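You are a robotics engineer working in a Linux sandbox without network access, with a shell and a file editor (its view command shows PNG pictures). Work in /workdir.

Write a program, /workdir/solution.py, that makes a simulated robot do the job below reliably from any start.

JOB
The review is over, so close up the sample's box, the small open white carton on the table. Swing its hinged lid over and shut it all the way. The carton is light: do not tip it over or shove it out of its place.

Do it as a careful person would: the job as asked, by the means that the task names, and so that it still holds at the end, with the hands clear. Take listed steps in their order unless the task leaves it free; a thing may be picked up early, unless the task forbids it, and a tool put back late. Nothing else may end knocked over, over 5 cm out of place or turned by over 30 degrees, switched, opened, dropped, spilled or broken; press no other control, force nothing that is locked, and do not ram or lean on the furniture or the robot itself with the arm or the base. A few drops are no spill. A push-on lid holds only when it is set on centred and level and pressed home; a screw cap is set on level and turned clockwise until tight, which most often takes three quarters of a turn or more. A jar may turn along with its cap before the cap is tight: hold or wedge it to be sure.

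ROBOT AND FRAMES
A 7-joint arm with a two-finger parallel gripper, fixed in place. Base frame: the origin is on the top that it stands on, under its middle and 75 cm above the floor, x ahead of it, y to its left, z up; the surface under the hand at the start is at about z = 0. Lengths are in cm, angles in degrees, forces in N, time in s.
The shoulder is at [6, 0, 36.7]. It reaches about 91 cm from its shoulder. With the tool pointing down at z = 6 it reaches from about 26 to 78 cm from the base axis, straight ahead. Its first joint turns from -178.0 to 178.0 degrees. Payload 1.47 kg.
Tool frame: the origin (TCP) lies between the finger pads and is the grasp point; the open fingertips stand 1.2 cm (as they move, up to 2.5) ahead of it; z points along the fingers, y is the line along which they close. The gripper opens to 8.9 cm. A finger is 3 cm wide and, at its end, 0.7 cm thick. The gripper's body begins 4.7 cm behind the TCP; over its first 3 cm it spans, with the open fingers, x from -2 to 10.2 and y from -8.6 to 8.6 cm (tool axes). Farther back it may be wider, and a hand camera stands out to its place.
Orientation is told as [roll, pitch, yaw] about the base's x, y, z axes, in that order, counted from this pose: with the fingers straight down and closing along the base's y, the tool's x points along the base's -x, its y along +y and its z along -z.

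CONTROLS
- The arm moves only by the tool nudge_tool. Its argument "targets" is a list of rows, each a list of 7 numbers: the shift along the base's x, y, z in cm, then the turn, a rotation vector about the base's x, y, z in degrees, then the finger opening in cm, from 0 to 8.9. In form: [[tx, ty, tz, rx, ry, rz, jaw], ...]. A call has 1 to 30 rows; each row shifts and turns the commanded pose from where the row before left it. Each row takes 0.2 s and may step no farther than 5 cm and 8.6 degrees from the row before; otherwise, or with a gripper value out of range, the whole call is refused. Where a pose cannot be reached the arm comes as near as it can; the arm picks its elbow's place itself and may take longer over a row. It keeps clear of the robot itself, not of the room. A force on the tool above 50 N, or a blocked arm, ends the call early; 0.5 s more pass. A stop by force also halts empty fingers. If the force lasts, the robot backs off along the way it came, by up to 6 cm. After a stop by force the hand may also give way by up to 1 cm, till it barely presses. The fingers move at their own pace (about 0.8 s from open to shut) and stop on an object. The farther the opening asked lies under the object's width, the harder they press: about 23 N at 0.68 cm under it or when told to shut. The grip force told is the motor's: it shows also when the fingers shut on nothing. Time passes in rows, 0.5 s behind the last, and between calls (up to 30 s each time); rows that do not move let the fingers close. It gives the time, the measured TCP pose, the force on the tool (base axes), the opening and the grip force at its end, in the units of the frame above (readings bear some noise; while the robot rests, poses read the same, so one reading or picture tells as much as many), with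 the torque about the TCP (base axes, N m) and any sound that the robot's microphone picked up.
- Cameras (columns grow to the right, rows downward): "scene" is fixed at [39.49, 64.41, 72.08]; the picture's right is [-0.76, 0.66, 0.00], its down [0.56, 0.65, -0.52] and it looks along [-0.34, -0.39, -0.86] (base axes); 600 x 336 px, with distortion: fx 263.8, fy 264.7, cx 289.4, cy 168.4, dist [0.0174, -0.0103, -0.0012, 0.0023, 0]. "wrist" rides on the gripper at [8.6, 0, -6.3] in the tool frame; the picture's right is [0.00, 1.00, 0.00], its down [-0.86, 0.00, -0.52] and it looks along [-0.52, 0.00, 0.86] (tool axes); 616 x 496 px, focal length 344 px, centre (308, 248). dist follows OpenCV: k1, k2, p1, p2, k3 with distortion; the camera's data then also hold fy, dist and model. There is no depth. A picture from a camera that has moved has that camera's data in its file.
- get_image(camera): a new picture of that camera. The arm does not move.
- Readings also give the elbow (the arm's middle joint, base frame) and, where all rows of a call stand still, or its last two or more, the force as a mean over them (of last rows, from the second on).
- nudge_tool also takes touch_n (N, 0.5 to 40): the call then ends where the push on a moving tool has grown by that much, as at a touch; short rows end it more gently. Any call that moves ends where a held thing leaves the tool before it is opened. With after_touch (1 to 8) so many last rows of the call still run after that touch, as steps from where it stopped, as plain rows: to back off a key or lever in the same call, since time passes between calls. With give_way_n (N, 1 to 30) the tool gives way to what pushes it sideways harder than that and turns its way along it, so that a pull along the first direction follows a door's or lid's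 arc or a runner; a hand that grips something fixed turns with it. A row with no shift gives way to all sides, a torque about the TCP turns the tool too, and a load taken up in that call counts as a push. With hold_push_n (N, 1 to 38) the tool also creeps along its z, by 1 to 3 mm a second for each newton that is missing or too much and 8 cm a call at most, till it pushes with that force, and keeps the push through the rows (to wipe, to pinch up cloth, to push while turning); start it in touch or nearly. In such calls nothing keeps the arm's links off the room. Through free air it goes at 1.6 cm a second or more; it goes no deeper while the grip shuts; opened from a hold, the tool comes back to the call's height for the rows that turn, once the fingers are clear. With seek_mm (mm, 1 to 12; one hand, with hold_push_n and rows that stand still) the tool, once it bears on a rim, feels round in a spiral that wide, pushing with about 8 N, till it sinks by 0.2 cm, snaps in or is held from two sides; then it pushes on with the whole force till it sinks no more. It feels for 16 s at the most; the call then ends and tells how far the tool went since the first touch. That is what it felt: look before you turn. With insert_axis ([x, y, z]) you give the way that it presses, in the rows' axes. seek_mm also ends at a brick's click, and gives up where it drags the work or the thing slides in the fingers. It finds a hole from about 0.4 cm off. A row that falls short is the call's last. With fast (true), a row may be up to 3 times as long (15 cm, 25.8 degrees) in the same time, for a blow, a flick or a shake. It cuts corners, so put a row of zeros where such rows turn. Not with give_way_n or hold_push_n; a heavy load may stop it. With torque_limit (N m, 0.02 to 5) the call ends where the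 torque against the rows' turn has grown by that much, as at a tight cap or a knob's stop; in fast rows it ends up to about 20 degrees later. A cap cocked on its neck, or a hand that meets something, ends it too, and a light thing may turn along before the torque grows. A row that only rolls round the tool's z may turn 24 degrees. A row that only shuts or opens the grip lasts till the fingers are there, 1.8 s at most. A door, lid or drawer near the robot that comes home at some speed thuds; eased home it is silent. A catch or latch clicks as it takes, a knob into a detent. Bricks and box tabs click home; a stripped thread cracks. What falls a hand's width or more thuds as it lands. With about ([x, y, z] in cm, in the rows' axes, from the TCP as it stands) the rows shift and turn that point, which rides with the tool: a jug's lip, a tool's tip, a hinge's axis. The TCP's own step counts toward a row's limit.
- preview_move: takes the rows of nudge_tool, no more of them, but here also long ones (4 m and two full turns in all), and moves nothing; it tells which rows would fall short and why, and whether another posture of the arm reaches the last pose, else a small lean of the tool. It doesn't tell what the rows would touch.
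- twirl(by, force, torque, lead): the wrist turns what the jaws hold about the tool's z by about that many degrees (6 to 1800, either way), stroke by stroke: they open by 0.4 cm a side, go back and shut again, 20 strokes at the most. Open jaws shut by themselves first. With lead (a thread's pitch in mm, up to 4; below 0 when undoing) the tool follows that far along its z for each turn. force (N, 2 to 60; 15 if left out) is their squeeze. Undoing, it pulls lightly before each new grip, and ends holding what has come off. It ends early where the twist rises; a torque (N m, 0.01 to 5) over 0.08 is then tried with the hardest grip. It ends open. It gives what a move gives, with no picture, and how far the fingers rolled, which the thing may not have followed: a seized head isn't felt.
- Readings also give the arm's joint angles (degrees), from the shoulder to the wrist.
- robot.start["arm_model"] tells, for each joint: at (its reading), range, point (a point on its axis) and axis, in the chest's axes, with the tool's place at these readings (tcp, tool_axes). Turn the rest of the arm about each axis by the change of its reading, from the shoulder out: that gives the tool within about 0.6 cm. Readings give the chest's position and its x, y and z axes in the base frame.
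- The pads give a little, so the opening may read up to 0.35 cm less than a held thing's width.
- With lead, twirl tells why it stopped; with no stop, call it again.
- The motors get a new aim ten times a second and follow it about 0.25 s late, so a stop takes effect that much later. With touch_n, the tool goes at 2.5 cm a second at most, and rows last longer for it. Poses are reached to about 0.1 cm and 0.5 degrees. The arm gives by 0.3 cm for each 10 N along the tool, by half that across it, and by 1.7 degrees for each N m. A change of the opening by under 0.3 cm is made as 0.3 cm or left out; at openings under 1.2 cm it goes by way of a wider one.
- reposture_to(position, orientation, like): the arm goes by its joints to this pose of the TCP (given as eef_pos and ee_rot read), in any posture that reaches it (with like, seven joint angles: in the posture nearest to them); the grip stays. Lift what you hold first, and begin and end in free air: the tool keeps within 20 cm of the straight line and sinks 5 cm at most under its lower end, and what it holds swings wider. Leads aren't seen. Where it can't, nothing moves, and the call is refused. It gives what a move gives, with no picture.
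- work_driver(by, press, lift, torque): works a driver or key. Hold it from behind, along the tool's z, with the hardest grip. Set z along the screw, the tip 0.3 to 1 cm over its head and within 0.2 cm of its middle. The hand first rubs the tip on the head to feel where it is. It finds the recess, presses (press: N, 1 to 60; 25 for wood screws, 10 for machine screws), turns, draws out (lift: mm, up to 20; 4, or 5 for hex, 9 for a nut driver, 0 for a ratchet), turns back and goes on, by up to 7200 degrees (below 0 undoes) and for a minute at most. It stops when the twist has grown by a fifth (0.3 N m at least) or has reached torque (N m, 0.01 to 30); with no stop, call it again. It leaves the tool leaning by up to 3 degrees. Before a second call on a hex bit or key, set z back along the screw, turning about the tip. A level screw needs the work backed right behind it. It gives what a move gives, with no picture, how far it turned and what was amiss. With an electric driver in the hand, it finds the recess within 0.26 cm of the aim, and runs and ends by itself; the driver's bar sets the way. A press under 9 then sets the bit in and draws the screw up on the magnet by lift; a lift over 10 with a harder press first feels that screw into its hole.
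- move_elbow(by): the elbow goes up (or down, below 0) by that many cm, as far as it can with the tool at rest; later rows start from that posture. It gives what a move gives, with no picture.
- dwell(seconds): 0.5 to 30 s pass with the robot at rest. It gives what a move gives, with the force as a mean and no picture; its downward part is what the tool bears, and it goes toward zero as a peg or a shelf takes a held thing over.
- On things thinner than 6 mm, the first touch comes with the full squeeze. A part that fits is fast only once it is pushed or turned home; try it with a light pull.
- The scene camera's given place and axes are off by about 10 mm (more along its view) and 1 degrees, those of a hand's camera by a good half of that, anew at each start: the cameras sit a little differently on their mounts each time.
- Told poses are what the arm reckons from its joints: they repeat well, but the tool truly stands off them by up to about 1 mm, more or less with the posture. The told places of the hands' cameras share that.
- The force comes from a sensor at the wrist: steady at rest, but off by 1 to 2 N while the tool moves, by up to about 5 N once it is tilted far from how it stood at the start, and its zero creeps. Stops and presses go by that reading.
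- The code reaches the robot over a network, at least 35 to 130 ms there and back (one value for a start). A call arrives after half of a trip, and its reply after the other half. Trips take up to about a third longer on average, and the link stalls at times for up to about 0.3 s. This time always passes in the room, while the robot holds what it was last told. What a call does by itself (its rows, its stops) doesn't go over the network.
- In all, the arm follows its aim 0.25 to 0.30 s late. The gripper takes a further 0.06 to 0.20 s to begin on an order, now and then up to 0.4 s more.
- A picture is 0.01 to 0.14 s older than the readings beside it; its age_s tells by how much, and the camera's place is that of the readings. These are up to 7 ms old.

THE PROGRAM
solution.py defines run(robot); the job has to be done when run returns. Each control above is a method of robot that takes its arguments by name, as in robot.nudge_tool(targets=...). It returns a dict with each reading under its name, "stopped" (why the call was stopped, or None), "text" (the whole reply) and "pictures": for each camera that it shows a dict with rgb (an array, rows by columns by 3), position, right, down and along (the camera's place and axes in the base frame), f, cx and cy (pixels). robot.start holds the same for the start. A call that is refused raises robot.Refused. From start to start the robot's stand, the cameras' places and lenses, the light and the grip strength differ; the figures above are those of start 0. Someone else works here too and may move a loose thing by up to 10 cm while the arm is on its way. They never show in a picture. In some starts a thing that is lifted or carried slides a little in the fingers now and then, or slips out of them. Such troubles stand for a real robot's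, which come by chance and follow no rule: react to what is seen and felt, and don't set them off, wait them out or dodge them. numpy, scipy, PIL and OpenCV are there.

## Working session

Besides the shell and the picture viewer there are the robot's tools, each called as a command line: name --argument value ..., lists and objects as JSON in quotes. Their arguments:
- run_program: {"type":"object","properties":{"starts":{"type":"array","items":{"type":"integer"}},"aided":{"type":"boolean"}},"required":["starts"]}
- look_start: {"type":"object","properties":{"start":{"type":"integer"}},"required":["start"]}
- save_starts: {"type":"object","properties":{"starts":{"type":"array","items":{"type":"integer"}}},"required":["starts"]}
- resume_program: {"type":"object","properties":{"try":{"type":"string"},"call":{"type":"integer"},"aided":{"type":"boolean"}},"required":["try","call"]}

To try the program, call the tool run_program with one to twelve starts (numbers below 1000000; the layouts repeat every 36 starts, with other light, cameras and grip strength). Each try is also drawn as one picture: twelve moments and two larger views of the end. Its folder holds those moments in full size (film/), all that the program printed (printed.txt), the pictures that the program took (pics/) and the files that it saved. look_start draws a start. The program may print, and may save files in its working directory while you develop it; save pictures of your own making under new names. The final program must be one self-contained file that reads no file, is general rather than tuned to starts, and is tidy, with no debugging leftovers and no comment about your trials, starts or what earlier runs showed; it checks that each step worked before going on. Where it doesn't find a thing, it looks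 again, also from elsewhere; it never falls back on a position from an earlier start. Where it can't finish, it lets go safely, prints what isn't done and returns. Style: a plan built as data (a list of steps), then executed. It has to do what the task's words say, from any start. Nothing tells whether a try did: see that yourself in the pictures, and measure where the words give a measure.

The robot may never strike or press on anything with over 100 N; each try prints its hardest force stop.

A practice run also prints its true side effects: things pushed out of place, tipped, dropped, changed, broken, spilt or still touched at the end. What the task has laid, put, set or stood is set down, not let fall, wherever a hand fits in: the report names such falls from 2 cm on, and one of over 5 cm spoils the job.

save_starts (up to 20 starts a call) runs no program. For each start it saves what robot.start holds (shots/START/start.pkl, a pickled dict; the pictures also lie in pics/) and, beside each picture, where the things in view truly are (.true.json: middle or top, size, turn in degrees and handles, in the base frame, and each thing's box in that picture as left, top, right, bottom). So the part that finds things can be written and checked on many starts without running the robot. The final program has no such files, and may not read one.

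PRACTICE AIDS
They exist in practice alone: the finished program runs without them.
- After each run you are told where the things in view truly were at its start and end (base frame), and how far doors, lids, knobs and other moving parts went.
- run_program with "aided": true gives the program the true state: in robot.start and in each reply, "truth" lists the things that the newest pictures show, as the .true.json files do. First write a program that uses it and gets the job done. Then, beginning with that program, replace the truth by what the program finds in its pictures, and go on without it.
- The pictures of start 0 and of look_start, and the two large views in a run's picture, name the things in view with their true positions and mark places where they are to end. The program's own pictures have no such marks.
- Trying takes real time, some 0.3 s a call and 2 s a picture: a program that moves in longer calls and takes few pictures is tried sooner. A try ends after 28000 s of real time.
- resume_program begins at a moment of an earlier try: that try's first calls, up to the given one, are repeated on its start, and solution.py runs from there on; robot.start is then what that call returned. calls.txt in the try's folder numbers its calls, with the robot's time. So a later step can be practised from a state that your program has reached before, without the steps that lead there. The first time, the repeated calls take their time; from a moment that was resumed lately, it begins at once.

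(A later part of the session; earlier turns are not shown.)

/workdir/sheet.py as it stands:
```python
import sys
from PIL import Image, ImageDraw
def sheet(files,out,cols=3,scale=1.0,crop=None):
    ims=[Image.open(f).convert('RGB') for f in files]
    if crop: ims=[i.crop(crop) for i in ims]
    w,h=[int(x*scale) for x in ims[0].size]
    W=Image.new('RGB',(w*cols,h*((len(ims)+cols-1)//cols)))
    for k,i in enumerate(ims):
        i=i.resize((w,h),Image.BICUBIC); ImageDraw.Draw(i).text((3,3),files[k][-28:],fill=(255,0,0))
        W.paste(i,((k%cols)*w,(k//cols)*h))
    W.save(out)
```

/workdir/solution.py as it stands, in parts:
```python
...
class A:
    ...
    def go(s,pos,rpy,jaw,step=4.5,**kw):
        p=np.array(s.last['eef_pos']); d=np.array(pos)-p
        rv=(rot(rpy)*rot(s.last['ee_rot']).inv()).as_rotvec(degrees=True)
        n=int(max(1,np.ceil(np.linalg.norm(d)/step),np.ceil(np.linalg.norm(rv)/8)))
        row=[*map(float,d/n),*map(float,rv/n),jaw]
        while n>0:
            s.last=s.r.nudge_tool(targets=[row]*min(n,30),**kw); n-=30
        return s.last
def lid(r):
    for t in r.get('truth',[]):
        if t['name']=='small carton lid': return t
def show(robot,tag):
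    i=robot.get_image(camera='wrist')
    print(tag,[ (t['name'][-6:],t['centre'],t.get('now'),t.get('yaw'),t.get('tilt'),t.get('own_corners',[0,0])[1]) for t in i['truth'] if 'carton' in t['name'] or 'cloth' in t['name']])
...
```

run_program --starts '[2,0,4]' --aided true

```text
start 2: the program ran to its end; ended at 21 s after 12 calls; force stops 0; side effects: none; picture: runs/006_start2/film.png
truly, at the start (base frame, cm): small carton lid middle [28.2, 51.0, 5.1], turned to 130.0 degrees (shut 0.0, open 150.0); harmonica middle [30.0, 55.0, 1.3], turned -28.0 degrees; carton middle [30.0, 54.7, 1.5], turned -26.0 degrees; scale power button middle [24.4, 29.6, 1.8], slid to -0.0 (shut 0.0, open 0.2); pocket clip middle [42.3, 50.2, 0.2], turned -94.0 degrees; zip bag middle [43.1, 49.7, 0.4], its own corners [[41.5, 53.1, 0.2], [40.7, 46.9, 0.4], [44.7, 46.5, 0.5], [45.3, 52.7, 0.5]], 100% lying open; digital scale middle [30.0, 25.0, 1.1], turned -90.0 degrees; tare button middle [24.4, 20.4, 1.8], slid to -0.0 (shut 0.0, open 0.2); steel parts dish middle [45.5, 25.0, 1.5], turned -90.0 degrees; table cloth middle [47.1, 70.0, 0.0], its own corners [[19.9, 99.4, 0.1], [18.9, 38.6, 0.1], [74.2, 39.3, 0.1], [74.5, 100.7, 0.1]], 100% lying open; calliper slider middle [23.3, 10.6, 0.7], slid to 1.2 (shut 0.0, open 14.5)
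truly, at the end (base frame, cm): small carton lid middle [30.1, 55.0, 2.9], turned to -0.0 degrees (shut 0.0, open 150.0); carton middle [30.0, 54.8, 1.5], turned -26.0 degrees; pocket clip middle [42.3, 50.3, 0.2], turned -94.0 degrees; clip screw middle [43.9, 51.7, 0.2], turned -62.0 degrees; zip bag middle [43.1, 49.8, 0.4], its own corners [[41.5, 53.2, 0.2], [40.7, 47.0, 0.4], [44.7, 46.5, 0.5], [45.3, 52.7, 0.5]], 100% lying open; clip screw middle [44.1, 50.9, 0.2], turned 13.0 degrees; table cloth middle [47.1, 70.0, 0.0], its own corners [[19.9, 99.4, 0.1], [18.9, 38.7, 0.1], [74.2, 39.3, 0.1], [74.5, 100.7, 0.1]], 100% lying open; scale power button middle [24.4, 29.6, 1.8], slid to -0.0 (shut 0.0, open 0.2); ruler middle [59.5, 74.0, 0.2], turned -109.0 degrees; digital scale middle [30.0, 25.0, 1.1], turned -90.0 degrees; steel parts dish middle [45.5, 25.0, 1.5], turned -90.0 degrees
truly, parts that move: small carton lid turns from 0 (shut) to 150 (open) degrees: 130 at the start, -0 to 130 on the way, -0 at the end; scale power button slides from 0 (shut) to 2 (open) mm: -0 at the start, -0 to -0 on the way, -0 at the end; tare button slides from 0 (shut) to 2 (open) mm: -0 at the start, -0 to -0 on the way, -0 at the end; calliper slider slides from 0 (shut) to 145 (open) mm: 12 at the start, 12 to 12 on the way, 12 at the end; turntable button slides from 0 (shut) to 2 (open) mm: -0 at the start, -0 to -0 on the way, -0 at the end
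look [('on lid', [28.2, 51.0, 5.1], 130.0, None, None, 0), ('carton', [30.0, 54.7, 1.5], None, -26.0, 0, 0), (' cloth', [47.1, 70.0, 0.0], None, None, None, [18.9, 38.6, 0.1])]
    10.1 [29.61, 54.18, 8.08] [-0.2, 0.2, -0.1] None []
swept [('on lid', [29.9, 54.5, 4.6], 38.4, None, None, 0), ('carton', [30.0, 54.8, 1.5], None, -26.0, 0, 0), (' cloth', [47.1, 70.0, 0.0], None, None, None, [18.9, 38.6, 0.1])]
    13.8 [29.71, 54.18, 7.45] [0.1, 0.3, -0.1] None []
pressed [('on lid', [30.1, 55.0, 2.9], -0.0, None, None, 0), ('carton', [30.0, 54.8, 1.5], None, -26.0, 0, 0), (' cloth', [47.1, 70.0, 0.0], None, None, None, [18.9, 38.7, 0.1])]
end [('on lid', [30.1, 55.0, 2.9], -0.0, None, None, 0), ('carton', [30.0, 54.8, 1.5], None, -26.0, 0, 0), (' cloth', [47.1, 70.0, 0.0], None, None, None, [18.9, 38.7, 0.1])]
end [('on lid', [30.1, 55.0, 2.9], -0.0, None, None, 0), ('carton', [30.0, 54.8, 1.5], None, -26.0, 0, 0), (' cloth', [47.1, 70.0, 0.0], None, None, None, [18.9, 38.7, 0.1])]

start 0: the program ran to its end; ended at 22 s after 12 calls; force stops 0; side effects: none; picture: runs/006_start0/film.png
truly, at the start (base frame, cm): small carton lid middle [23.2, 51.0, 5.1], turned to 130.0 degrees (shut 0.0, open 150.0); scale power button middle [19.4, 29.6, 1.8], slid to -0.0 (shut 0.0, open 0.2)
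truly, at the end (base frame, cm): small carton lid middle [25.2, 55.2, 2.9], turned to -0.0 degrees (shut 0.0, open 150.0); carton middle [25.1, 55.0, 1.5], turned -26.0 degrees; pocket clip middle [37.3, 50.2, 0.2], turned -94.0 degrees; clip screw middle [38.9, 51.6, 0.2], turned -61.0 degrees; zip bag middle [38.1, 49.7, 0.4], its own corners [[36.5, 53.1, 0.2], [35.7, 46.9, 0.4], [39.7, 46.5, 0.5], [40.3, 52.7, 0.5]], 100% lying open; clip screw middle [39.0, 50.8, 0.2], turned 13.0 degrees; table cloth middle [42.1, 70.0, 0.0], its own corners [[14.9, 99.4, 0.1], [13.9, 38.6, 0.1], [69.2, 39.3, 0.1], [69.5, 100.7, 0.1]], 100% lying open; scale power button middle [19.4, 29.6, 1.8], slid to -0.0 (shut 0.0, open 0.2); digital scale middle [25.0, 25.0, 1.1], turned -90.0 degrees; steel parts dish middle [40.5, 25.0, 1.5], turned -90.0 degrees
truly, parts that move: small carton lid turns from 0 (shut) to 150 (open) degrees: 130 at the start, -0 to 130 on the way, -0 at the end; scale power button slides from 0 (shut) to 2 (open) mm: -0 at the start, -0 to -0 on the way, -0 at the end; tare button slides from 0 (shut) to 2 (open) mm: -0 at the start, -0 to -0 on the way, -0 at the end; calliper slider slides from 0 (shut) to 145 (open) mm: 12 at the start, 12 to 12 on the way, 12 at the end; turntable button slides from 0 (shut) to 2 (open) mm: -0 at the start, -0 to -0 on the way, -0 at the end
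look [('on lid', [23.2, 51.0, 5.1], 130.0, None, None, 0), ('carton', [25.0, 54.7, 1.5], None, -26.0, 0, 0), (' cloth', [42.1, 70.0, 0.0], None, None, None, [13.9, 38.6, 0.1])]
    10.4 [24.61, 54.0, 7.95] [0.0, -0.4, 0.0] None []
swept [('on lid', [24.9, 54.6, 4.7], 40.7, None, None, 0), ('carton', [25.1, 54.9, 1.5], None, -26.0, 0, 0), (' cloth', [42.1, 70.0, 0.0], None, None, None, [13.9, 38.6, 0.1])]
    14.2 [24.52, 53.99, 7.39] [0.3, -0.5, -0.1] None []
pressed [('on lid', [25.2, 55.2, 2.9], -0.0, None, None, 0), ('carton', [25.1, 55.0, 1.5], None, -26.0, 0, 0), (' cloth', [42.1, 70.0, 0.0], None, None, None, [13.9, 38.6, 0.1])]
end [('on lid', [25.2, 55.2, 2.9], -0.0, None, None, 0), ('carton', [25.1, 55.0, 1.5], None, -26.0, 0, 0), (' cloth', [42.1, 70.0, 0.0], None, None, None, [13.9, 38.6, 0.1])]
end [('on lid', [25.2, 55.2, 2.9], -0.0, None, None, 0), ('carton', [25.1, 55.0, 1.5], None, -26.0, 0, 0), (' cloth', [42.1, 70.0, 0.0], None, None, None, [13.9, 38.6, 0.1])]

start 4: the program ran to its end; ended at 22 s after 12 calls; force stops 0; side effects: none; picture: runs/006_start4/film.png
truly, at the start (base frame, cm): small carton lid middle [28.2, 56.0, 5.1], turned to 130.0 degrees (shut 0.0, open 150.0); scale power button middle [24.4, 34.6, 1.8], slid to -0.0 (shut 0.0, open 0.2); tare button middle [24.4, 25.4, 1.8], slid to -0.0 (shut 0.0, open 0.2); digital scale middle [30.0, 30.0, 1.1], turned -90.0 degrees; harmonica middle [30.0, 60.0, 1.3], turned -28.0 degrees; carton middle [30.0, 59.7, 1.5], turned -26.0 degrees; calliper slider middle [23.3, 15.6, 0.7], slid to 1.2 (shut 0.0, open 14.5); pocket clip middle [42.3, 55.2, 0.2], turned -94.0 degrees; zip bag middle [43.1, 54.7, 0.4], its own corners [[41.5, 58.1, 0.2], [40.7,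 51.9, 0.4], [44.7, 51.5, 0.5], [45.3, 57.7, 0.5]], 100% lying open; steel parts dish middle [45.5, 30.0, 1.5], turned -90.0 degrees; digital calliper middle [22.4, 9.9, 0.4], turned -90.0 degrees
truly, at the end (base frame, cm): small carton lid middle [30.4, 60.5, 2.9], turned to -0.0 degrees (shut 0.0, open 150.0); carton middle [30.3, 60.3, 1.5], turned -26.0 degrees; pocket clip middle [42.2, 55.1, 0.2], turned -94.0 degrees; clip screw middle [43.8, 56.5, 0.2], turned -61.0 degrees; zip bag middle [43.0, 54.6, 0.4], its own corners [[41.4, 58.0, 0.2], [40.7, 51.8, 0.4], [44.6, 51.4, 0.5], [45.2, 57.6, 0.5]], 100% lying open; clip screw middle [44.0, 55.7, 0.2], turned 13.0 degrees; table cloth middle [47.0, 74.9, 0.0], its own corners [[19.8, 104.3, 0.1], [18.9, 43.4, 0.1], [74.2, 44.3, 0.1], [74.4, 105.6, 0.1]], 100% lying open; scale power button middle [24.4, 34.6, 1.8], slid to -0.0 (shut 0.0, open 0.2); ruler middle [59.4, 78.9, 0.2], turned -109.0 degrees; digital scale middle [30.0, 30.0, 1.1], turned -90.0 degrees; steel parts dish middle [45.5, 30.0, 1.5], turned -90.0 degrees
truly, parts that move: small carton lid turns from 0 (shut) to 150 (open) degrees: 130 at the start, -0 to 130 on the way, -0 at the end; scale power button slides from 0 (shut) to 2 (open) mm: -0 at the start, -0 to -0 on the way, -0 at the end; tare button slides from 0 (shut) to 2 (open) mm: -0 at the start, -0 to -0 on the way, -0 at the end; calliper slider slides from 0 (shut) to 145 (open) mm: 12 at the start, 12 to 12 on the way, 12 at the end; turntable button slides from 0 (shut) to 2 (open) mm: -0 at the start, -0 to -0 on the way, -0 at the end
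look [('on lid', [28.2, 56.0, 5.1], 130.0, None, None, 0), ('carton', [30.0, 59.7, 1.5], None, -26.0, 0, 0), (' cloth', [47.1, 75.0, 0.0], None, None, None, [18.9, 43.6, 0.1])]
    10.2 [29.61, 59.14, 7.79] [0.2, 0.1, -0.1] None []
swept [('on lid', [29.9, 59.6, 4.5], 35.8, None, None, 0), ('carton', [30.1, 59.9, 1.5], None, -26.0, 0, 0), (' cloth', [47.1, 75.0, 0.0], None, None, None, [18.9, 43.6, 0.1])]
    14.1 [29.6, 59.09, 7.5] [-0.1, 0.0, -0.1] None []
pressed [('on lid', [30.4, 60.5, 2.9], -0.0, None, None, 0), ('carton', [30.3, 60.3, 1.5], None, -26.0, 0, 0), (' cloth', [47.0, 74.9, 0.0], None, None, None, [18.9, 43.4, 0.1])]
end [('on lid', [30.4, 60.5, 2.9], -0.0, None, None, 0), ('carton', [30.3, 60.3, 1.5], None, -26.0, 0, 0), (' cloth', [47.0, 74.9, 0.0], None, None, None, [18.9, 43.4, 0.1])]
end [('on lid', [30.4, 60.5, 2.9], -0.0, None, None, 0), ('carton', [30.3, 60.3, 1.5], None, -26.0, 0, 0), (' cloth', [47.0, 74.9, 0.0], None, None, None, [18.9, 43.4, 0.1])]
```

```bash
cd /workdir; ls runs runs/006_start0/pics; python3 -c "
from sheet import *
import glob
f=[]
for s in (0,4): f+=sorted(glob.glob(f'runs/006_start{s}/pics/*_wrist.png'))[1:5]
sheet(f,'pics/a.png',cols=4,scale=.7)
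"
```

```text
runs:
002_start1
004_start2
005_start2
006_start0
006_start2
006_start4

runs/006_start0/pics:
000_scene.json
000_scene.png
000_wrist.json
000_wrist.png
002_wrist.json
002_wrist.png
008_wrist.json
008_wrist.png
010_wrist.json
010_wrist.png
013_wrist.json
013_wrist.png
016_wrist.json
016_wrist.png
```

View /workdir/pics/a.png

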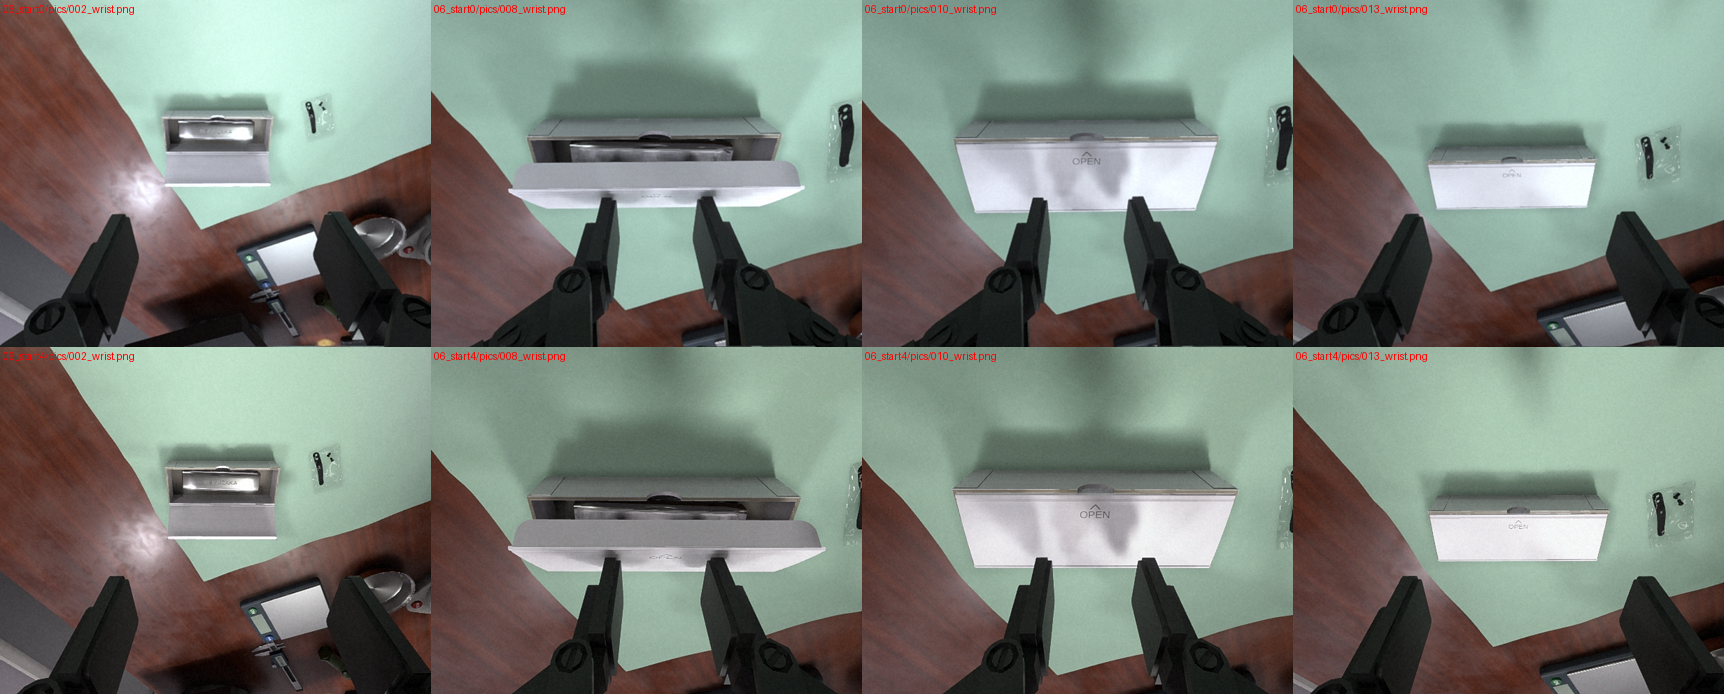

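```bash
cd /workdir; python3 - <<'E'
s=open('solution.py').read()
i=s.index('def show(')
s=s[:i]+'''LOG=[]
def snap(robot,a,tag):
    i=robot.get_image(camera='wrist')
    T={t['name']:t for t in i['truth'] if 'carton' in t['name'] or 'cloth' in t['name']}
    LOG.append(dict(tag=tag,pic=i['pictures']['wrist'],truth=T,pos=a.last['eef_pos'],rot=a.last['ee_rot'],gap=a.last['finger_gap']))
    return i
def frame(L):
    u=np.array(L['axis']);u/=np.linalg.norm(u); v=np.array([-u[1],u[0],0])
    return np.array(L['pivot']),u,v,np.degrees(np.arctan2(-v[1],-v[0]))
def state(i):
    T={t['name']:t for t in i['truth']}
    return (T['small carton lid']['now'],T['small carton lid']['pivot'])
def run(robot):
    a=A(robot); z=np.array([0,0,1.])
    rng=np.random.default_rng(int(abs(robot.start['eef_pos'][0]*1000)))
    P,u,v,yaw=frame(lid(robot.start))
    a.go(P+rng.uniform(-12,12)*v+rng.uniform(-15,15)*u+30*z,[0,0,yaw+rng.uniform(-100,100)],8.9); i=snap(robot,a,'over')
    P,u,v,yaw=frame(lid(i) or lid(robot.start))
    for dy in (70,-70,0):
        w=Rot.from_euler('z',dy,degrees=True).apply(v)
        a.go(P+1.0*v+3.5*w+12*z,[0,0,yaw+dy],8.9); i=snap(robot,a,'near%d'%dy)
        P,u,v,yaw=frame(lid(i))
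    J=4.0
    a.go(P-6.5*v+12*z,[0,0,yaw],J)
    a.go(P-6.5*v+5.5*z,[0,0,yaw],J); i=snap(robot,a,'behind')
    print('behind',state(i))
    pts=[(x,3.0) for x in np.arange(-4.5,0,0.5)]+[(3*np.cos(t),3*np.sin(t)) for t in np.radians(np.arange(90,19,-7))]
    cur=np.array(a.last['eef_pos']); rows=[]
    for e,h in pts:
        p=P+(e-1.5)*v+(h+2.5)*z; rows.append([*map(float,p-cur),0,0,0,J]); cur=p
    a.last=robot.nudge_tool(targets=rows,touch_n=5); print('arc',a.last['force'],a.last['stopped'])
    down=rng.choice([0,0.3,0.5,0.7])
    a.last=robot.nudge_tool(targets=[[0,0,-down/3,0,0,0,J]]*3)
    print('part',down,a.last['force'],a.last['eef_pos'])
    keep=np.array(a.last['eef_pos'])
    a.go(keep+2*z,[0,0,yaw],J)
    a.go(P+7*v+8*z,[0,0,yaw],8.9); i=snap(robot,a,'part'); print('part',state(i))
    P,u,v,yaw=frame(lid(i))
    a.go(P+1.5*v+6*z,[0,0,yaw],J); a.go(P+1.5*v+4*z,[0,0,yaw],J)
    a.last=robot.nudge_tool(targets=[[0,0,-0.2,0,0,0,J]]*12+[[0,0,1.,0,0,0,J]]*2,touch_n=5,after_touch=2)
    print(a.last['eef_pos'],a.last['stopped'],[l for l in a.last['text'].split('\\n') if l.split(':')[0] not in a.last])
    a.go(P+7*v+8*z,[0,0,yaw],8.9); i=snap(robot,a,'shut'); print('shut',state(i))
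    pickle.dump(LOG,open('log.pkl','wb'))
'''
open('solution.py','w').write(s)
E
```

```text
(no output)
```

run_program --starts '[0,1,3,7,9,18,21,30]' --aided true

```text
start 0: the program ran to its end; ended at 36 s after 21 calls; force stops 0; side effects: none; picture: runs/007_start0/film.png
truly, at the start (base frame, cm): small carton lid middle [23.2, 51.0, 5.1], turned to 130.0 degrees (shut 0.0, open 150.0); scale power button middle [19.4, 29.6, 1.8], slid to -0.0 (shut 0.0, open 0.2)
truly, at the end (base frame, cm): small carton lid middle [25.5, 55.6, 2.9], turned to -0.0 degrees (shut 0.0, open 150.0); carton middle [25.4, 55.4, 1.5], turned -25.0 degrees; pocket clip middle [37.2, 50.2, 0.2], turned -94.0 degrees; clip screw middle [38.8, 51.6, 0.2], turned -60.0 degrees; zip bag middle [38.0, 49.7, 0.4], its own corners [[36.4, 53.1, 0.2], [35.7, 46.9, 0.4], [39.6, 46.5, 0.5], [40.3, 52.7, 0.5]], 100% lying open; clip screw middle [39.0, 50.8, 0.2], turned 12.0 degrees; table cloth middle [42.1, 70.0, 0.0], its own corners [[14.9, 99.4, 0.1], [13.9, 38.5, 0.1], [69.2, 39.3, 0.1], [69.5, 100.7, 0.1]], 100% lying open; scale power button middle [19.4, 29.6, 1.8], slid to -0.0 (shut 0.0, open 0.2); digital scale middle [25.0, 25.0, 1.1], turned -90.0 degrees; steel parts dish middle [40.5, 25.0, 1.5], turned -90.0 degrees
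truly, parts that move: small carton lid turns from 0 (shut) to 150 (open) degrees: 130 at the start, -0 to 130 on the way, -0 at the end; scale power button slides from 0 (shut) to 2 (open) mm: -0 at the start, -0 to -0 on the way, -0 at the end; tare button slides from 0 (shut) to 2 (open) mm: -0 at the start, -0 to -0 on the way, -0 at the end; turntable button slides from 0 (shut) to 2 (open) mm: -0 at the start, -0 to -0 on the way, -0 at the end; calliper slider slides from 0 (shut) to 145 (open) mm: 12 at the start, 12 to 12 on the way, 12 at the end
behind (130.0, [23.9, 52.5, 3.0])
arc [0.1, 0.2, 0.1] None
part 0.3 [0.3, 0.0, -0.1] [24.44, 53.62, 6.17]
part (15.1, [24.0, 52.6, 3.0])
[24.61, 53.91, 7.4] None []
shut (-0.0, [24.3, 53.2, 3.0])

start 1: the program ran to its end; ended at 31 s after 21 calls; force stops 0; side effects: none; picture: runs/007_start1/film.png
truly, at the start (base frame, cm): small carton lid middle [28.2, 56.0, 5.1], turned to 130.0 degrees (shut 0.0, open 150.0); steel parts dish middle [45.5, 30.0, 1.5], turned -90.0 degrees; turntable button middle [51.7, 23.0, 1.8], slid to -0.0 (shut 0.0, open 0.2); turntable platter middle [61.0, 23.0, 3.3], turned to -0.0 degrees (shut 0.0, open 360.0); display turntable middle [59.5, 23.0, 1.4], turned -90.0 degrees; digital scale middle [30.0, 30.0, 1.1], turned -90.0 degrees; torch button middle [35.5, 7.5, 2.8], slid to -0.0 (shut 0.0, open 0.2); pocket torch middle [35.0, 9.0, 1.5], turned -72.0 degrees; tare button middle [24.4, 25.4, 1.8], slid to -0.0 (shut 0.0, open 0.2); scale power button middle [24.4, 34.6, 1.8], slid to -0.0 (shut 0.0, open 0.2); wristwatch middle [47.0, 4.0, 0.5], turned -86.0 degrees; calliper slider middle [23.3, 15.6, 0.7], slid to 1.2 (shut 0.0, open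 14.5); star driver middle [68.2, 3.1, 7.6], turned -90.0 degrees; marker pen middle [57.0, 2.0, 0.9], turned -96.0 degrees; digital calliper middle [22.4, 9.9, 0.4], turned -90.0 degrees; zip bag middle [43.1, 54.7, 0.4], its own corners [[41.5, 58.1, 0.2], [40.7, 51.9, 0.4], [44.7, 51.5, 0.5], [45.3, 57.7, 0.5]], 100% lying open
truly, at the end (base frame, cm): small carton lid middle [30.1, 59.8, 2.9], turned to -0.0 degrees (shut 0.0, open 150.0); carton middle [30.0, 59.6, 1.5], turned -26.0 degrees; pocket clip middle [42.3, 55.3, 0.2], turned -94.0 degrees; clip screw middle [43.9, 56.6, 0.2], turned -61.0 degrees; zip bag middle [43.1, 54.7, 0.4], its own corners [[41.5, 58.1, 0.2], [40.7, 52.0, 0.4], [44.7, 51.5, 0.5], [45.3, 57.7, 0.5]], 100% lying open; clip screw middle [44.1, 55.9, 0.2], turned 13.0 degrees; table cloth middle [47.1, 75.0, 0.0], its own corners [[19.9, 104.4, 0.1], [18.9, 43.8, 0.1], [74.2, 44.3, 0.1], [74.5, 105.7, 0.1]], 100% lying open; scale power button middle [24.4, 34.6, 1.8], slid to -0.0 (shut 0.0, open 0.2); digital scale middle [30.0, 30.0, 1.1], turned -90.0 degrees; steel parts dish middle [45.5, 30.0, 1.5], turned -90.0 degrees; tare button middle [24.4, 25.4, 1.8], slid to -0.0 (shut 0.0, open 0.2)
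truly, parts that move: small carton lid turns from 0 (shut) to 150 (open) degrees: 130 at the start, -0 to 130 on the way, -0 at the end; turntable button slides from 0 (shut) to 2 (open) mm: -0 at the start, -0 to -0 on the way, -0 at the end; turntable platter turns from 0 (shut) to 360 (open) degrees: -0 at the start, -0 to -0 on the way, -0 at the end; torch button slides from 0 (shut) to 2 (open) mm: -0 at the start, -0 to -0 on the way, -0 at the end; tare button slides from 0 (shut) to 2 (open) mm: -0 at the start, -0 to -0 on the way, -0 at the end; scale power button slides from 0 (shut) to 2 (open) mm: -0 at the start, -0 to -0 on the way, -0 at the end; calliper slider slides from 0 (shut) to 145 (open) mm: 12 at the start, 12 to 12 on the way, 12 at the end
behind (130.0, [28.9, 57.5, 3.0])
arc [0.2, -0.2, 0.1] None
part 0.5 [-0.4, -1.0, 2.0] [29.49, 58.66, 6.12]
part (14.2, [29.0, 57.6, 3.0])
[29.7, 58.96, 7.43] None []
shut (-0.0, [28.9, 57.4, 3.0])

start 3: the program ran to its end; ended at 34 s after 21 calls; force stops 0; side effects: none; picture: runs/007_start3/film.png
truly, at the start (base frame, cm): small carton lid middle [23.2, 51.0, 5.1], turned to 130.0 degrees (shut 0.0, open 150.0); steel parts dish middle [40.5, 25.0, 1.5], turned -90.0 degrees; digital scale middle [25.0, 25.0, 1.1], turned -90.0 degrees; turntable button middle [46.7, 18.0, 1.8], slid to -0.0 (shut 0.0, open 0.2); turntable platter middle [56.0, 18.0, 3.3], turned to -0.0 degrees (shut 0.0, open 360.0); display turntable middle [54.5, 18.0, 1.4], turned -90.0 degrees; zip bag middle [38.1, 49.7, 0.4], its own corners [[36.5, 53.1, 0.2], [35.7, 46.9, 0.4], [39.7, 46.5, 0.5], [40.3, 52.7, 0.5]], 100% lying open; pocket clip middle [37.3, 50.2, 0.2], turned -94.0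 degrees; pocket torch middle [30.0, 4.0, 1.5], turned -72.0 degrees; calliper slider middle [18.3, 10.6, 0.7], slid to 1.2 (shut 0.0, open 14.5); harmonica middle [25.0, 55.0, 1.3], turned -28.0 degrees; carton middle [25.0, 54.7, 1.5], turned -26.0 degrees; digital calliper middle [17.4, 4.9, 0.4], turned -90.0 degrees; wristwatch middle [42.0, -1.0, 0.5], turned -86.0 degrees; star driver middle [63.2, -1.9, 7.6], turned -90.0 degrees
truly, at the end (base frame, cm): small carton lid middle [25.4, 55.6, 2.9], turned to -0.0 degrees (shut 0.0, open 150.0); carton middle [25.3, 55.4, 1.5], turned -27.0 degrees; pocket clip middle [37.2, 50.2, 0.2], turned -94.0 degrees; clip screw middle [38.8, 51.6, 0.2], turned -59.0 degrees; zip bag middle [38.0, 49.7, 0.4], its own corners [[36.4, 53.1, 0.2], [35.7, 46.9, 0.4], [39.6, 46.4, 0.5], [40.2, 52.7, 0.5]], 100% lying open; clip screw middle [39.0, 50.7, 0.2], turned 13.0 degrees; table cloth middle [42.0, 69.9, 0.0], its own corners [[14.9, 99.3, 0.1], [13.8, 38.5, 0.1], [69.2, 39.3, 0.1], [69.5, 100.7, 0.1]], 100% lying open; ruler middle [54.5, 73.9, 0.2], turned -109.0 degrees; digital scale middle [25.0, 25.0, 1.1], turned -90.0 degrees; steel parts dish middle [40.5, 25.0, 1.5], turned -90.0 degrees
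truly, parts that move: small carton lid turns from 0 (shut) to 150 (open) degrees: 130 at the start, -0 to 130 on the way, -0 at the end; turntable button slides from 0 (shut) to 2 (open) mm: -0 at the start, -0 to -0 on the way, -0 at the end; turntable platter turns from 0 (shut) to 360 (open) degrees: -0 at the start, -0 to -0 on the way, -0 at the end; calliper slider slides from 0 (shut) to 145 (open) mm: 12 at the start, 12 to 12 on the way, 12 at the end; scale power button slides from 0 (shut) to 2 (open) mm: -0 at the start, -0 to -0 on the way, -0 at the end; tare button slides from 0 (shut) to 2 (open) mm: -0 at the start, -0 to -0 on the way, -0 at the end
behind (130.0, [23.9, 52.5, 3.0])
arc [-0.2, 0.1, 0.1] None
part 0.5 [-0.6, -0.8, 1.7] [24.49, 53.62, 6.13]
part (13.8, [24.0, 52.6, 3.0])
[24.67, 53.98, 7.51] None []
shut (-0.0, [24.2, 53.2, 3.0])

start 7: the program ran to its end; ended at 34 s after 21 calls; force stops 0; side effects: none; picture: runs/007_start7/film.png
truly, at the start (base frame, cm): small carton lid middle [28.2, 56.0, 5.1], turned to 130.0 degrees (shut 0.0, open 150.0); scale power button middle [24.4, 34.6, 1.8], slid to -0.0 (shut 0.0, open 0.2); tare button middle [24.4, 25.4, 1.8], slid to -0.0 (shut 0.0, open 0.2)
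truly, at the end (base frame, cm): small carton lid middle [30.2, 59.9, 2.9], turned to -0.0 degrees (shut 0.0, open 150.0); carton middle [30.1, 59.7, 1.5], turned -26.0 degrees; pocket clip middle [42.3, 55.3, 0.2], turned -94.0 degrees; clip screw middle [43.9, 56.7, 0.2], turned -61.0 degrees; zip bag middle [43.1, 54.8, 0.4], its own corners [[41.5, 58.2, 0.2], [40.7, 52.0, 0.4], [44.7, 51.5, 0.5], [45.3, 57.7, 0.5]], 100% lying open; clip screw middle [44.1, 55.9, 0.2], turned 13.0 degrees; table cloth middle [47.1, 75.0, 0.0], its own corners [[19.9, 104.4, 0.1], [19.0, 43.8, 0.1], [74.2, 44.3, 0.1], [74.5, 105.7, 0.1]], 100% lying open; scale power button middle [24.4, 34.6, 1.8], slid to -0.0 (shut 0.0, open 0.2); digital scale middle [30.0, 30.0, 1.1], turned -90.0 degrees; steel parts dish middle [45.5, 30.0, 1.5], turned -90.0 degrees; tare button middle [24.4, 25.4, 1.8], slid to -0.0 (shut 0.0, open 0.2)
truly, parts that move: small carton lid turns from 0 (shut) to 150 (open) degrees: 130 at the start, -0 to 130 on the way, -0 at the end; scale power button slides from 0 (shut) to 2 (open) mm: -0 at the start, -0 to -0 on the way, -0 at the end; tare button slides from 0 (shut) to 2 (open) mm: -0 at the start, -0 to -0 on the way, -0 at the end; turntable button slides from 0 (shut) to 2 (open) mm: -0 at the start, -0 to -0 on the way, -0 at the end; calliper slider slides from 0 (shut) to 145 (open) mm: 12 at the start, 12 to 12 on the way, 12 at the end
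behind (130.0, [28.9, 57.5, 3.0])
arc [0.3, -0.2, -0.4] None
part 0.3 [0.2, 0.0, -0.3] [29.46, 58.79, 6.24]
part (14.4, [29.0, 57.5, 3.0])
[29.66, 58.92, 7.46] None []
shut (-0.0, [29.0, 57.5, 3.0])

start 9: the program ran to its end; ended at 35 s after 21 calls; force stops 0; side effects: none; picture: runs/007_start9/film.png
truly, at the start (base frame, cm): small carton lid middle [28.2, 56.0, 5.1], turned to 130.0 degrees (shut 0.0, open 150.0); scale power button middle [24.4, 34.6, 1.8], slid to -0.0 (shut 0.0, open 0.2); tare button middle [24.4, 25.4, 1.8], slid to -0.0 (shut 0.0, open 0.2); harmonica middle [30.0, 60.0, 1.3], turned -28.0 degrees; carton middle [30.0, 59.7, 1.5], turned -26.0 degrees; digital scale middle [30.0, 30.0, 1.1], turned -90.0 degrees; calliper slider middle [23.3, 15.6, 0.7], slid to 1.2 (shut 0.0, open 14.5); pocket clip middle [42.3, 55.2, 0.2], turned -94.0 degrees; zip bag middle [43.1, 54.7, 0.4], its own corners [[41.5, 58.1, 0.2], [40.7, 51.9, 0.4], [44.7, 51.5, 0.5], [45.3, 57.7, 0.5]], 100% lying open; digital calliper middle [22.4, 9.9, 0.4], turned -90.0 degrees; steel parts dish middle [45.5, 30.0, 1.5], turned -90.0 degrees
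truly, at the end (base frame, cm): small carton lid middle [30.2, 60.1, 2.9], turned to -0.0 degrees (shut 0.0, open 150.0); carton middle [30.1, 59.9, 1.5], turned -25.0 degrees; pocket clip middle [42.2, 55.2, 0.2], turned -94.0 degrees; clip screw middle [43.8, 56.6, 0.2], turned -60.0 degrees; zip bag middle [43.0, 54.7, 0.4], its own corners [[41.4, 58.1, 0.2], [40.7, 51.9, 0.4], [44.6, 51.5, 0.5], [45.2, 57.7, 0.5]], 100% lying open; clip screw middle [44.0, 55.8, 0.2], turned 13.0 degrees; table cloth middle [47.0, 75.0, 0.0], its own corners [[19.9, 104.4, 0.1], [18.8, 43.7, 0.1], [74.1, 44.3, 0.1], [74.5, 105.7, 0.1]], 100% lying open; ruler middle [59.5, 78.9, 0.2], turned -109.0 degrees; digital scale middle [30.0, 30.0, 1.1], turned -90.0 degrees; steel parts dish middle [45.5, 30.0, 1.5], turned -90.0 degrees
truly, parts that move: small carton lid turns from 0 (shut) to 150 (open) degrees: 130 at the start, -0 to 130 on the way, -0 at the end; scale power button slides from 0 (shut) to 2 (open) mm: -0 at the start, -0 to -0 on the way, -0 at the end; tare button slides from 0 (shut) to 2 (open) mm: -0 at the start, -0 to -0 on the way, -0 at the end; calliper slider slides from 0 (shut) to 145 (open) mm: 12 at the start, 12 to 12 on the way, 12 at the end; turntable button slides from 0 (shut) to 2 (open) mm: -0 at the start, -0 to -0 on the way, -0 at the end
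behind (130.0, [28.9, 57.5, 3.0])
arc [-0.2, 0.1, 0.0] None
part 0.3 [-0.2, -0.1, -0.1] [29.43, 58.7, 6.27]
part (14.8, [29.0, 57.6, 3.0])
[29.69, 58.96, 7.4] None []
shut (-0.0, [29.0, 57.6, 3.0])

start 18: the program ran to its end; ended at 31 s after 21 calls; force stops 0; side effects: none; picture: runs/007_start18/film.png
truly, at the start (base frame, cm): small carton lid middle [28.2, 51.0, 5.1], turned to 130.0 degrees (shut 0.0, open 150.0); scale power button middle [24.4, 29.6, 1.8], slid to -0.0 (shut 0.0, open 0.2); harmonica middle [30.0, 55.0, 1.3], turned -28.0 degrees; carton middle [30.0, 54.7, 1.5], turned -26.0 degrees
truly, at the end (base frame, cm): small carton lid middle [30.4, 55.6, 2.9], turned to -0.0 degrees (shut 0.0, open 150.0); carton middle [30.3, 55.4, 1.5], turned -27.0 degrees; pocket clip middle [42.2, 50.0, 0.2], turned -94.0 degrees; clip screw middle [43.8, 51.4, 0.2], turned -61.0 degrees; zip bag middle [43.0, 49.5, 0.4], its own corners [[41.4, 52.9, 0.2], [40.7, 46.7, 0.4], [44.6, 46.3, 0.5], [45.2, 52.5, 0.5]], 100% lying open; clip screw middle [44.0, 50.6, 0.2], turned 13.0 degrees; table cloth middle [46.9, 69.8, 0.0], its own corners [[19.8, 99.1, 0.1], [18.9, 38.3, 0.1], [74.2, 39.3, 0.1], [74.3, 100.6, 0.1]], 100% lying open; scale power button middle [24.4, 29.6, 1.8], slid to -0.0 (shut 0.0, open 0.2); ruler middle [59.4, 73.8, 0.2], turned -109.0 degrees; digital scale middle [30.0, 25.0, 1.1], turned -90.0 degrees; steel parts dish middle [45.5, 25.0, 1.5], turned -90.0 degrees; tare button middle [24.4, 20.4, 1.8], slid to -0.0 (shut 0.0, open 0.2)
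truly, parts that move: small carton lid turns from 0 (shut) to 150 (open) degrees: 130 at the start, -0 to 130 on the way, -0 at the end; scale power button slides from 0 (shut) to 2 (open) mm: -0 at the start, -0 to -0 on the way, -0 at the end; tare button slides from 0 (shut) to 2 (open) mm: -0 at the start, -0 to -0 on the way, -0 at the end; turntable button slides from 0 (shut) to 2 (open) mm: -0 at the start, -0 to -0 on the way, -0 at the end; calliper slider slides from 0 (shut) to 145 (open) mm: 12 at the start, 12 to 12 on the way, 12 at the end
behind (130.0, [28.9, 52.5, 3.0])
arc [-0.2, -0.1, -0.1] None
part 0.5 [-0.8, -0.8, 2.1] [29.45, 53.62, 6.08]
part (11.9, [28.9, 52.6, 3.0])
[29.53, 53.89, 7.46] None []
shut (-0.0, [29.2, 53.3, 3.0])

start 21: the program ran to its end; ended at 30 s after 21 calls; force stops 0; side effects: none; picture: runs/007_start21/film.png
truly, at the start (base frame, cm): small carton lid middle [28.2, 51.0, 5.1], turned to 130.0 degrees (shut 0.0, open 150.0); torch button middle [35.5, 2.5, 2.8], slid to -0.0 (shut 0.0, open 0.2); pocket torch middle [35.0, 4.0, 1.5], turned -72.0 degrees; tare button middle [24.4, 20.4, 1.8], slid to -0.0 (shut 0.0, open 0.2); digital scale middle [30.0, 25.0, 1.1], turned -90.0 degrees; turntable button middle [51.7, 18.0, 1.8], slid to -0.0 (shut 0.0, open 0.2); calliper slider middle [23.3, 10.6, 0.7], slid to 1.2 (shut 0.0, open 14.5); steel parts dish middle [45.5, 25.0, 1.5], turned -90.0 degrees; digital calliper middle [22.4, 4.9, 0.4], turned -90.0 degrees; wristwatch middle [47.0, -1.0, 0.5], turned -86.0 degrees; scale power button middle [24.4, 29.6, 1.8], slid to -0.0 (shut 0.0, open 0.2); turntable platter middle [61.0, 18.0, 3.3], turned to -0.0 degrees (shut 0.0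, open 360.0); display turntable middle [59.5, 18.0, 1.4], turned -90.0 degrees; star driver middle [68.2, 2.2, 7.6], turned -90.0 degrees; marker pen middle [57.0, -3.0, 0.9], turned -96.0 degrees; star driver middle [68.2, -1.9, 7.6], turned -90.0 degrees
truly, at the end (base frame, cm): small carton lid middle [30.1, 55.0, 2.9], turned to -0.0 degrees (shut 0.0, open 150.0); carton middle [30.0, 54.8, 1.5], turned -26.0 degrees; pocket clip middle [42.3, 50.2, 0.2], turned -94.0 degrees; clip screw middle [43.9, 51.6, 0.2], turned -61.0 degrees; zip bag middle [43.1, 49.7, 0.4], its own corners [[41.5, 53.1, 0.2], [40.7, 46.9, 0.4], [44.7, 46.5, 0.5], [45.3, 52.7, 0.5]], 100% lying open; clip screw middle [44.0, 50.8, 0.2], turned 13.0 degrees; table cloth middle [47.1, 70.0, 0.0], its own corners [[19.9, 99.4, 0.1], [18.9, 38.6, 0.1], [74.2, 39.3, 0.1], [74.5, 100.7, 0.1]], 100% lying open; scale power button middle [24.4, 29.6, 1.8], slid to -0.0 (shut 0.0, open 0.2); digital scale middle [30.0, 25.0, 1.1], turned -90.0 degrees; steel parts dish middle [45.5, 25.0, 1.5], turned -90.0 degrees; tare button middle [24.4, 20.4, 1.8], slid to -0.0 (shut 0.0, open 0.2)
truly, parts that move: small carton lid turns from 0 (shut) to 150 (open) degrees: 130 at the start, -0 to 130 on the way, -0 at the end; torch button slides from 0 (shut) to 2 (open) mm: -0 at the start, -0 to -0 on the way, -0 at the end; tare button slides from 0 (shut) to 2 (open) mm: -0 at the start, -0 to -0 on the way, -0 at the end; turntable button slides from 0 (shut) to 2 (open) mm: -0 at the start, -0 to -0 on the way, -0 at the end; calliper slider slides from 0 (shut) to 145 (open) mm: 12 at the start, 12 to 12 on the way, 12 at the end; scale power button slides from 0 (shut) to 2 (open)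 mm: -0 at the start, -0 to -0 on the way, -0 at the end; turntable platter turns from 0 (shut) to 360 (open) degrees: -0 at the start, -0 to -0 on the way, -0 at the end
behind (130.0, [28.9, 52.5, 3.0])
arc [0.4, -0.1, 0.4] None
part 0.5 [0.4, -1.3, 2.5] [29.44, 53.66, 6.14]
part (11.8, [28.9, 52.5, 3.0])
[29.53, 53.85, 7.52] None []
shut (-0.0, [29.0, 52.6, 3.0])

start 30: the program ran to its end; ended at 33 s after 21 calls; force stops 0; side effects: none; picture: runs/007_start30/film.png
truly, at the start (base frame, cm): small carton lid middle [28.2, 51.0, 5.1], turned to 130.0 degrees (shut 0.0, open 150.0); scale power button middle [24.4, 29.6, 1.8], slid to -0.0 (shut 0.0, open 0.2); tare button middle [24.4, 20.4, 1.8], slid to -0.0 (shut 0.0, open 0.2); digital scale middle [30.0, 25.0, 1.1], turned -90.0 degrees; harmonica middle [30.0, 55.0, 1.3], turned -28.0 degrees; carton middle [30.0, 54.7, 1.5], turned -26.0 degrees; calliper slider middle [23.3, 10.6, 0.7], slid to 1.2 (shut 0.0, open 14.5); steel parts dish middle [45.5, 25.0, 1.5], turned -90.0 degrees; digital calliper middle [22.4, 4.9, 0.4], turned -90.0 degrees; pocket clip middle [42.3, 50.2, 0.2], turned -94.0 degrees; zip bag middle [43.1, 49.7, 0.4], its own corners [[41.5, 53.1, 0.2], [40.7, 46.9, 0.4], [44.7, 46.5, 0.5], [45.3, 52.7, 0.5]], 100% lying open; pocket torch middle [35.0, 4.0, 1.5], turned -72.0 degrees; torch button middle [35.5, 2.5, 2.8], slid to -0.0 (shut 0.0, open 0.2)
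truly, at the end (base frame, cm): small carton lid middle [30.0, 54.8, 2.9], turned to -0.0 degrees (shut 0.0, open 150.0); carton middle [29.9, 54.6, 1.5], turned -25.0 degrees; pocket clip middle [42.3, 50.2, 0.2], turned -94.0 degrees; clip screw middle [43.9, 51.6, 0.2], turned -61.0 degrees; zip bag middle [43.1, 49.7, 0.4], its own corners [[41.5, 53.1, 0.2], [40.7, 47.0, 0.4], [44.7, 46.5, 0.5], [45.3, 52.7, 0.5]], 100% lying open; clip screw middle [44.0, 50.8, 0.2], turned 13.0 degrees; table cloth middle [47.1, 70.0, 0.0], its own corners [[19.9, 99.4, 0.1], [18.9, 38.8, 0.1], [74.2, 39.3, 0.1], [74.5, 100.7, 0.1]], 100% lying open; ruler middle [59.5, 74.0, 0.2], turned -109.0 degrees; digital scale middle [30.0, 25.0, 1.1], turned -90.0 degrees; steel parts dish middle [45.5, 25.0, 1.5], turned -90.0 degrees
truly, parts that move: small carton lid turns from 0 (shut) to 150 (open) degrees: 130 at the start, -0 to 130 on the way, -0 at the end; scale power button slides from 0 (shut) to 2 (open) mm: -0 at the start, -0 to -0 on the way, -0 at the end; tare button slides from 0 (shut) to 2 (open) mm: -0 at the start, -0 to -0 on the way, -0 at the end; calliper slider slides from 0 (shut) to 145 (open) mm: 12 at the start, 12 to 12 on the way, 12 at the end; torch button slides from 0 (shut) to 2 (open) mm: -0 at the start, -0 to -0 on the way, -0 at the end; turntable button slides from 0 (shut) to 2 (open) mm: -0 at the start, -0 to -0 on the way, -0 at the end
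behind (130.0, [28.9, 52.5, 3.0])
arc [0.2, 0.0, 0.2] None
part 0.5 [-0.7, -0.7, 2.0] [29.41, 53.6, 6.13]
part (13.1, [28.9, 52.5, 3.0])
[29.57, 53.82, 7.43] None []
shut (-0.0, [28.9, 52.4, 3.0])
```

```bash
cd /workdir; ls runs/007_start0; cp solution.py gather.py; python3 - <<'E'
import pickle,glob,numpy as np
from PIL import Image
L=pickle.load(open('runs/007_start1/log.pkl','rb'))
print([l['tag'] for l in L], L[0]['truth'].keys(), L[0]['pic'].keys())
W=Image.new('RGB',(1600,1000))
L5=[Image.open(f'runs/005_start2/pics/{k:03d}_wrist.png') for k in (9,12)]
W.paste(L5[0].crop((230,210,450,490)).resize((440,560),Image.BICUBIC),(0,0))
for k,(s,j) in enumerate([(1,5),(1,6),(21,5),(21,6)]):
    L=pickle.load(open(f'runs/007_start{s}/log.pkl','rb'))
    W.paste(Image.fromarray(L[j]['pic']['rgb']).crop((130,190,480,350)).resize((560,256),Image.BICUBIC),(460+(k%2)*570,(k//2)*270))
L=pickle.load(open(f'runs/007_start18/log.pkl','rb'))
for k,j in enumerate((0,1,4)):
    W.paste(Image.fromarray(L[j]['pic']['rgb']).resize((523,422),Image.BICUBIC),(k*530,570))
W.save('pics/a.png')
E
```

```text
calls.txt
film
film.png
log.pkl
pics
printed.txt
solution.py
['over', 'near70', 'near-70', 'near0', 'behind', 'part', 'shut'] dict_keys(['small carton lid', 'carton', 'table cloth']) dict_keys(['position', 'right', 'down', 'along', 'f', 'cx', 'cy', 'age_s', 'rgb'])
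```

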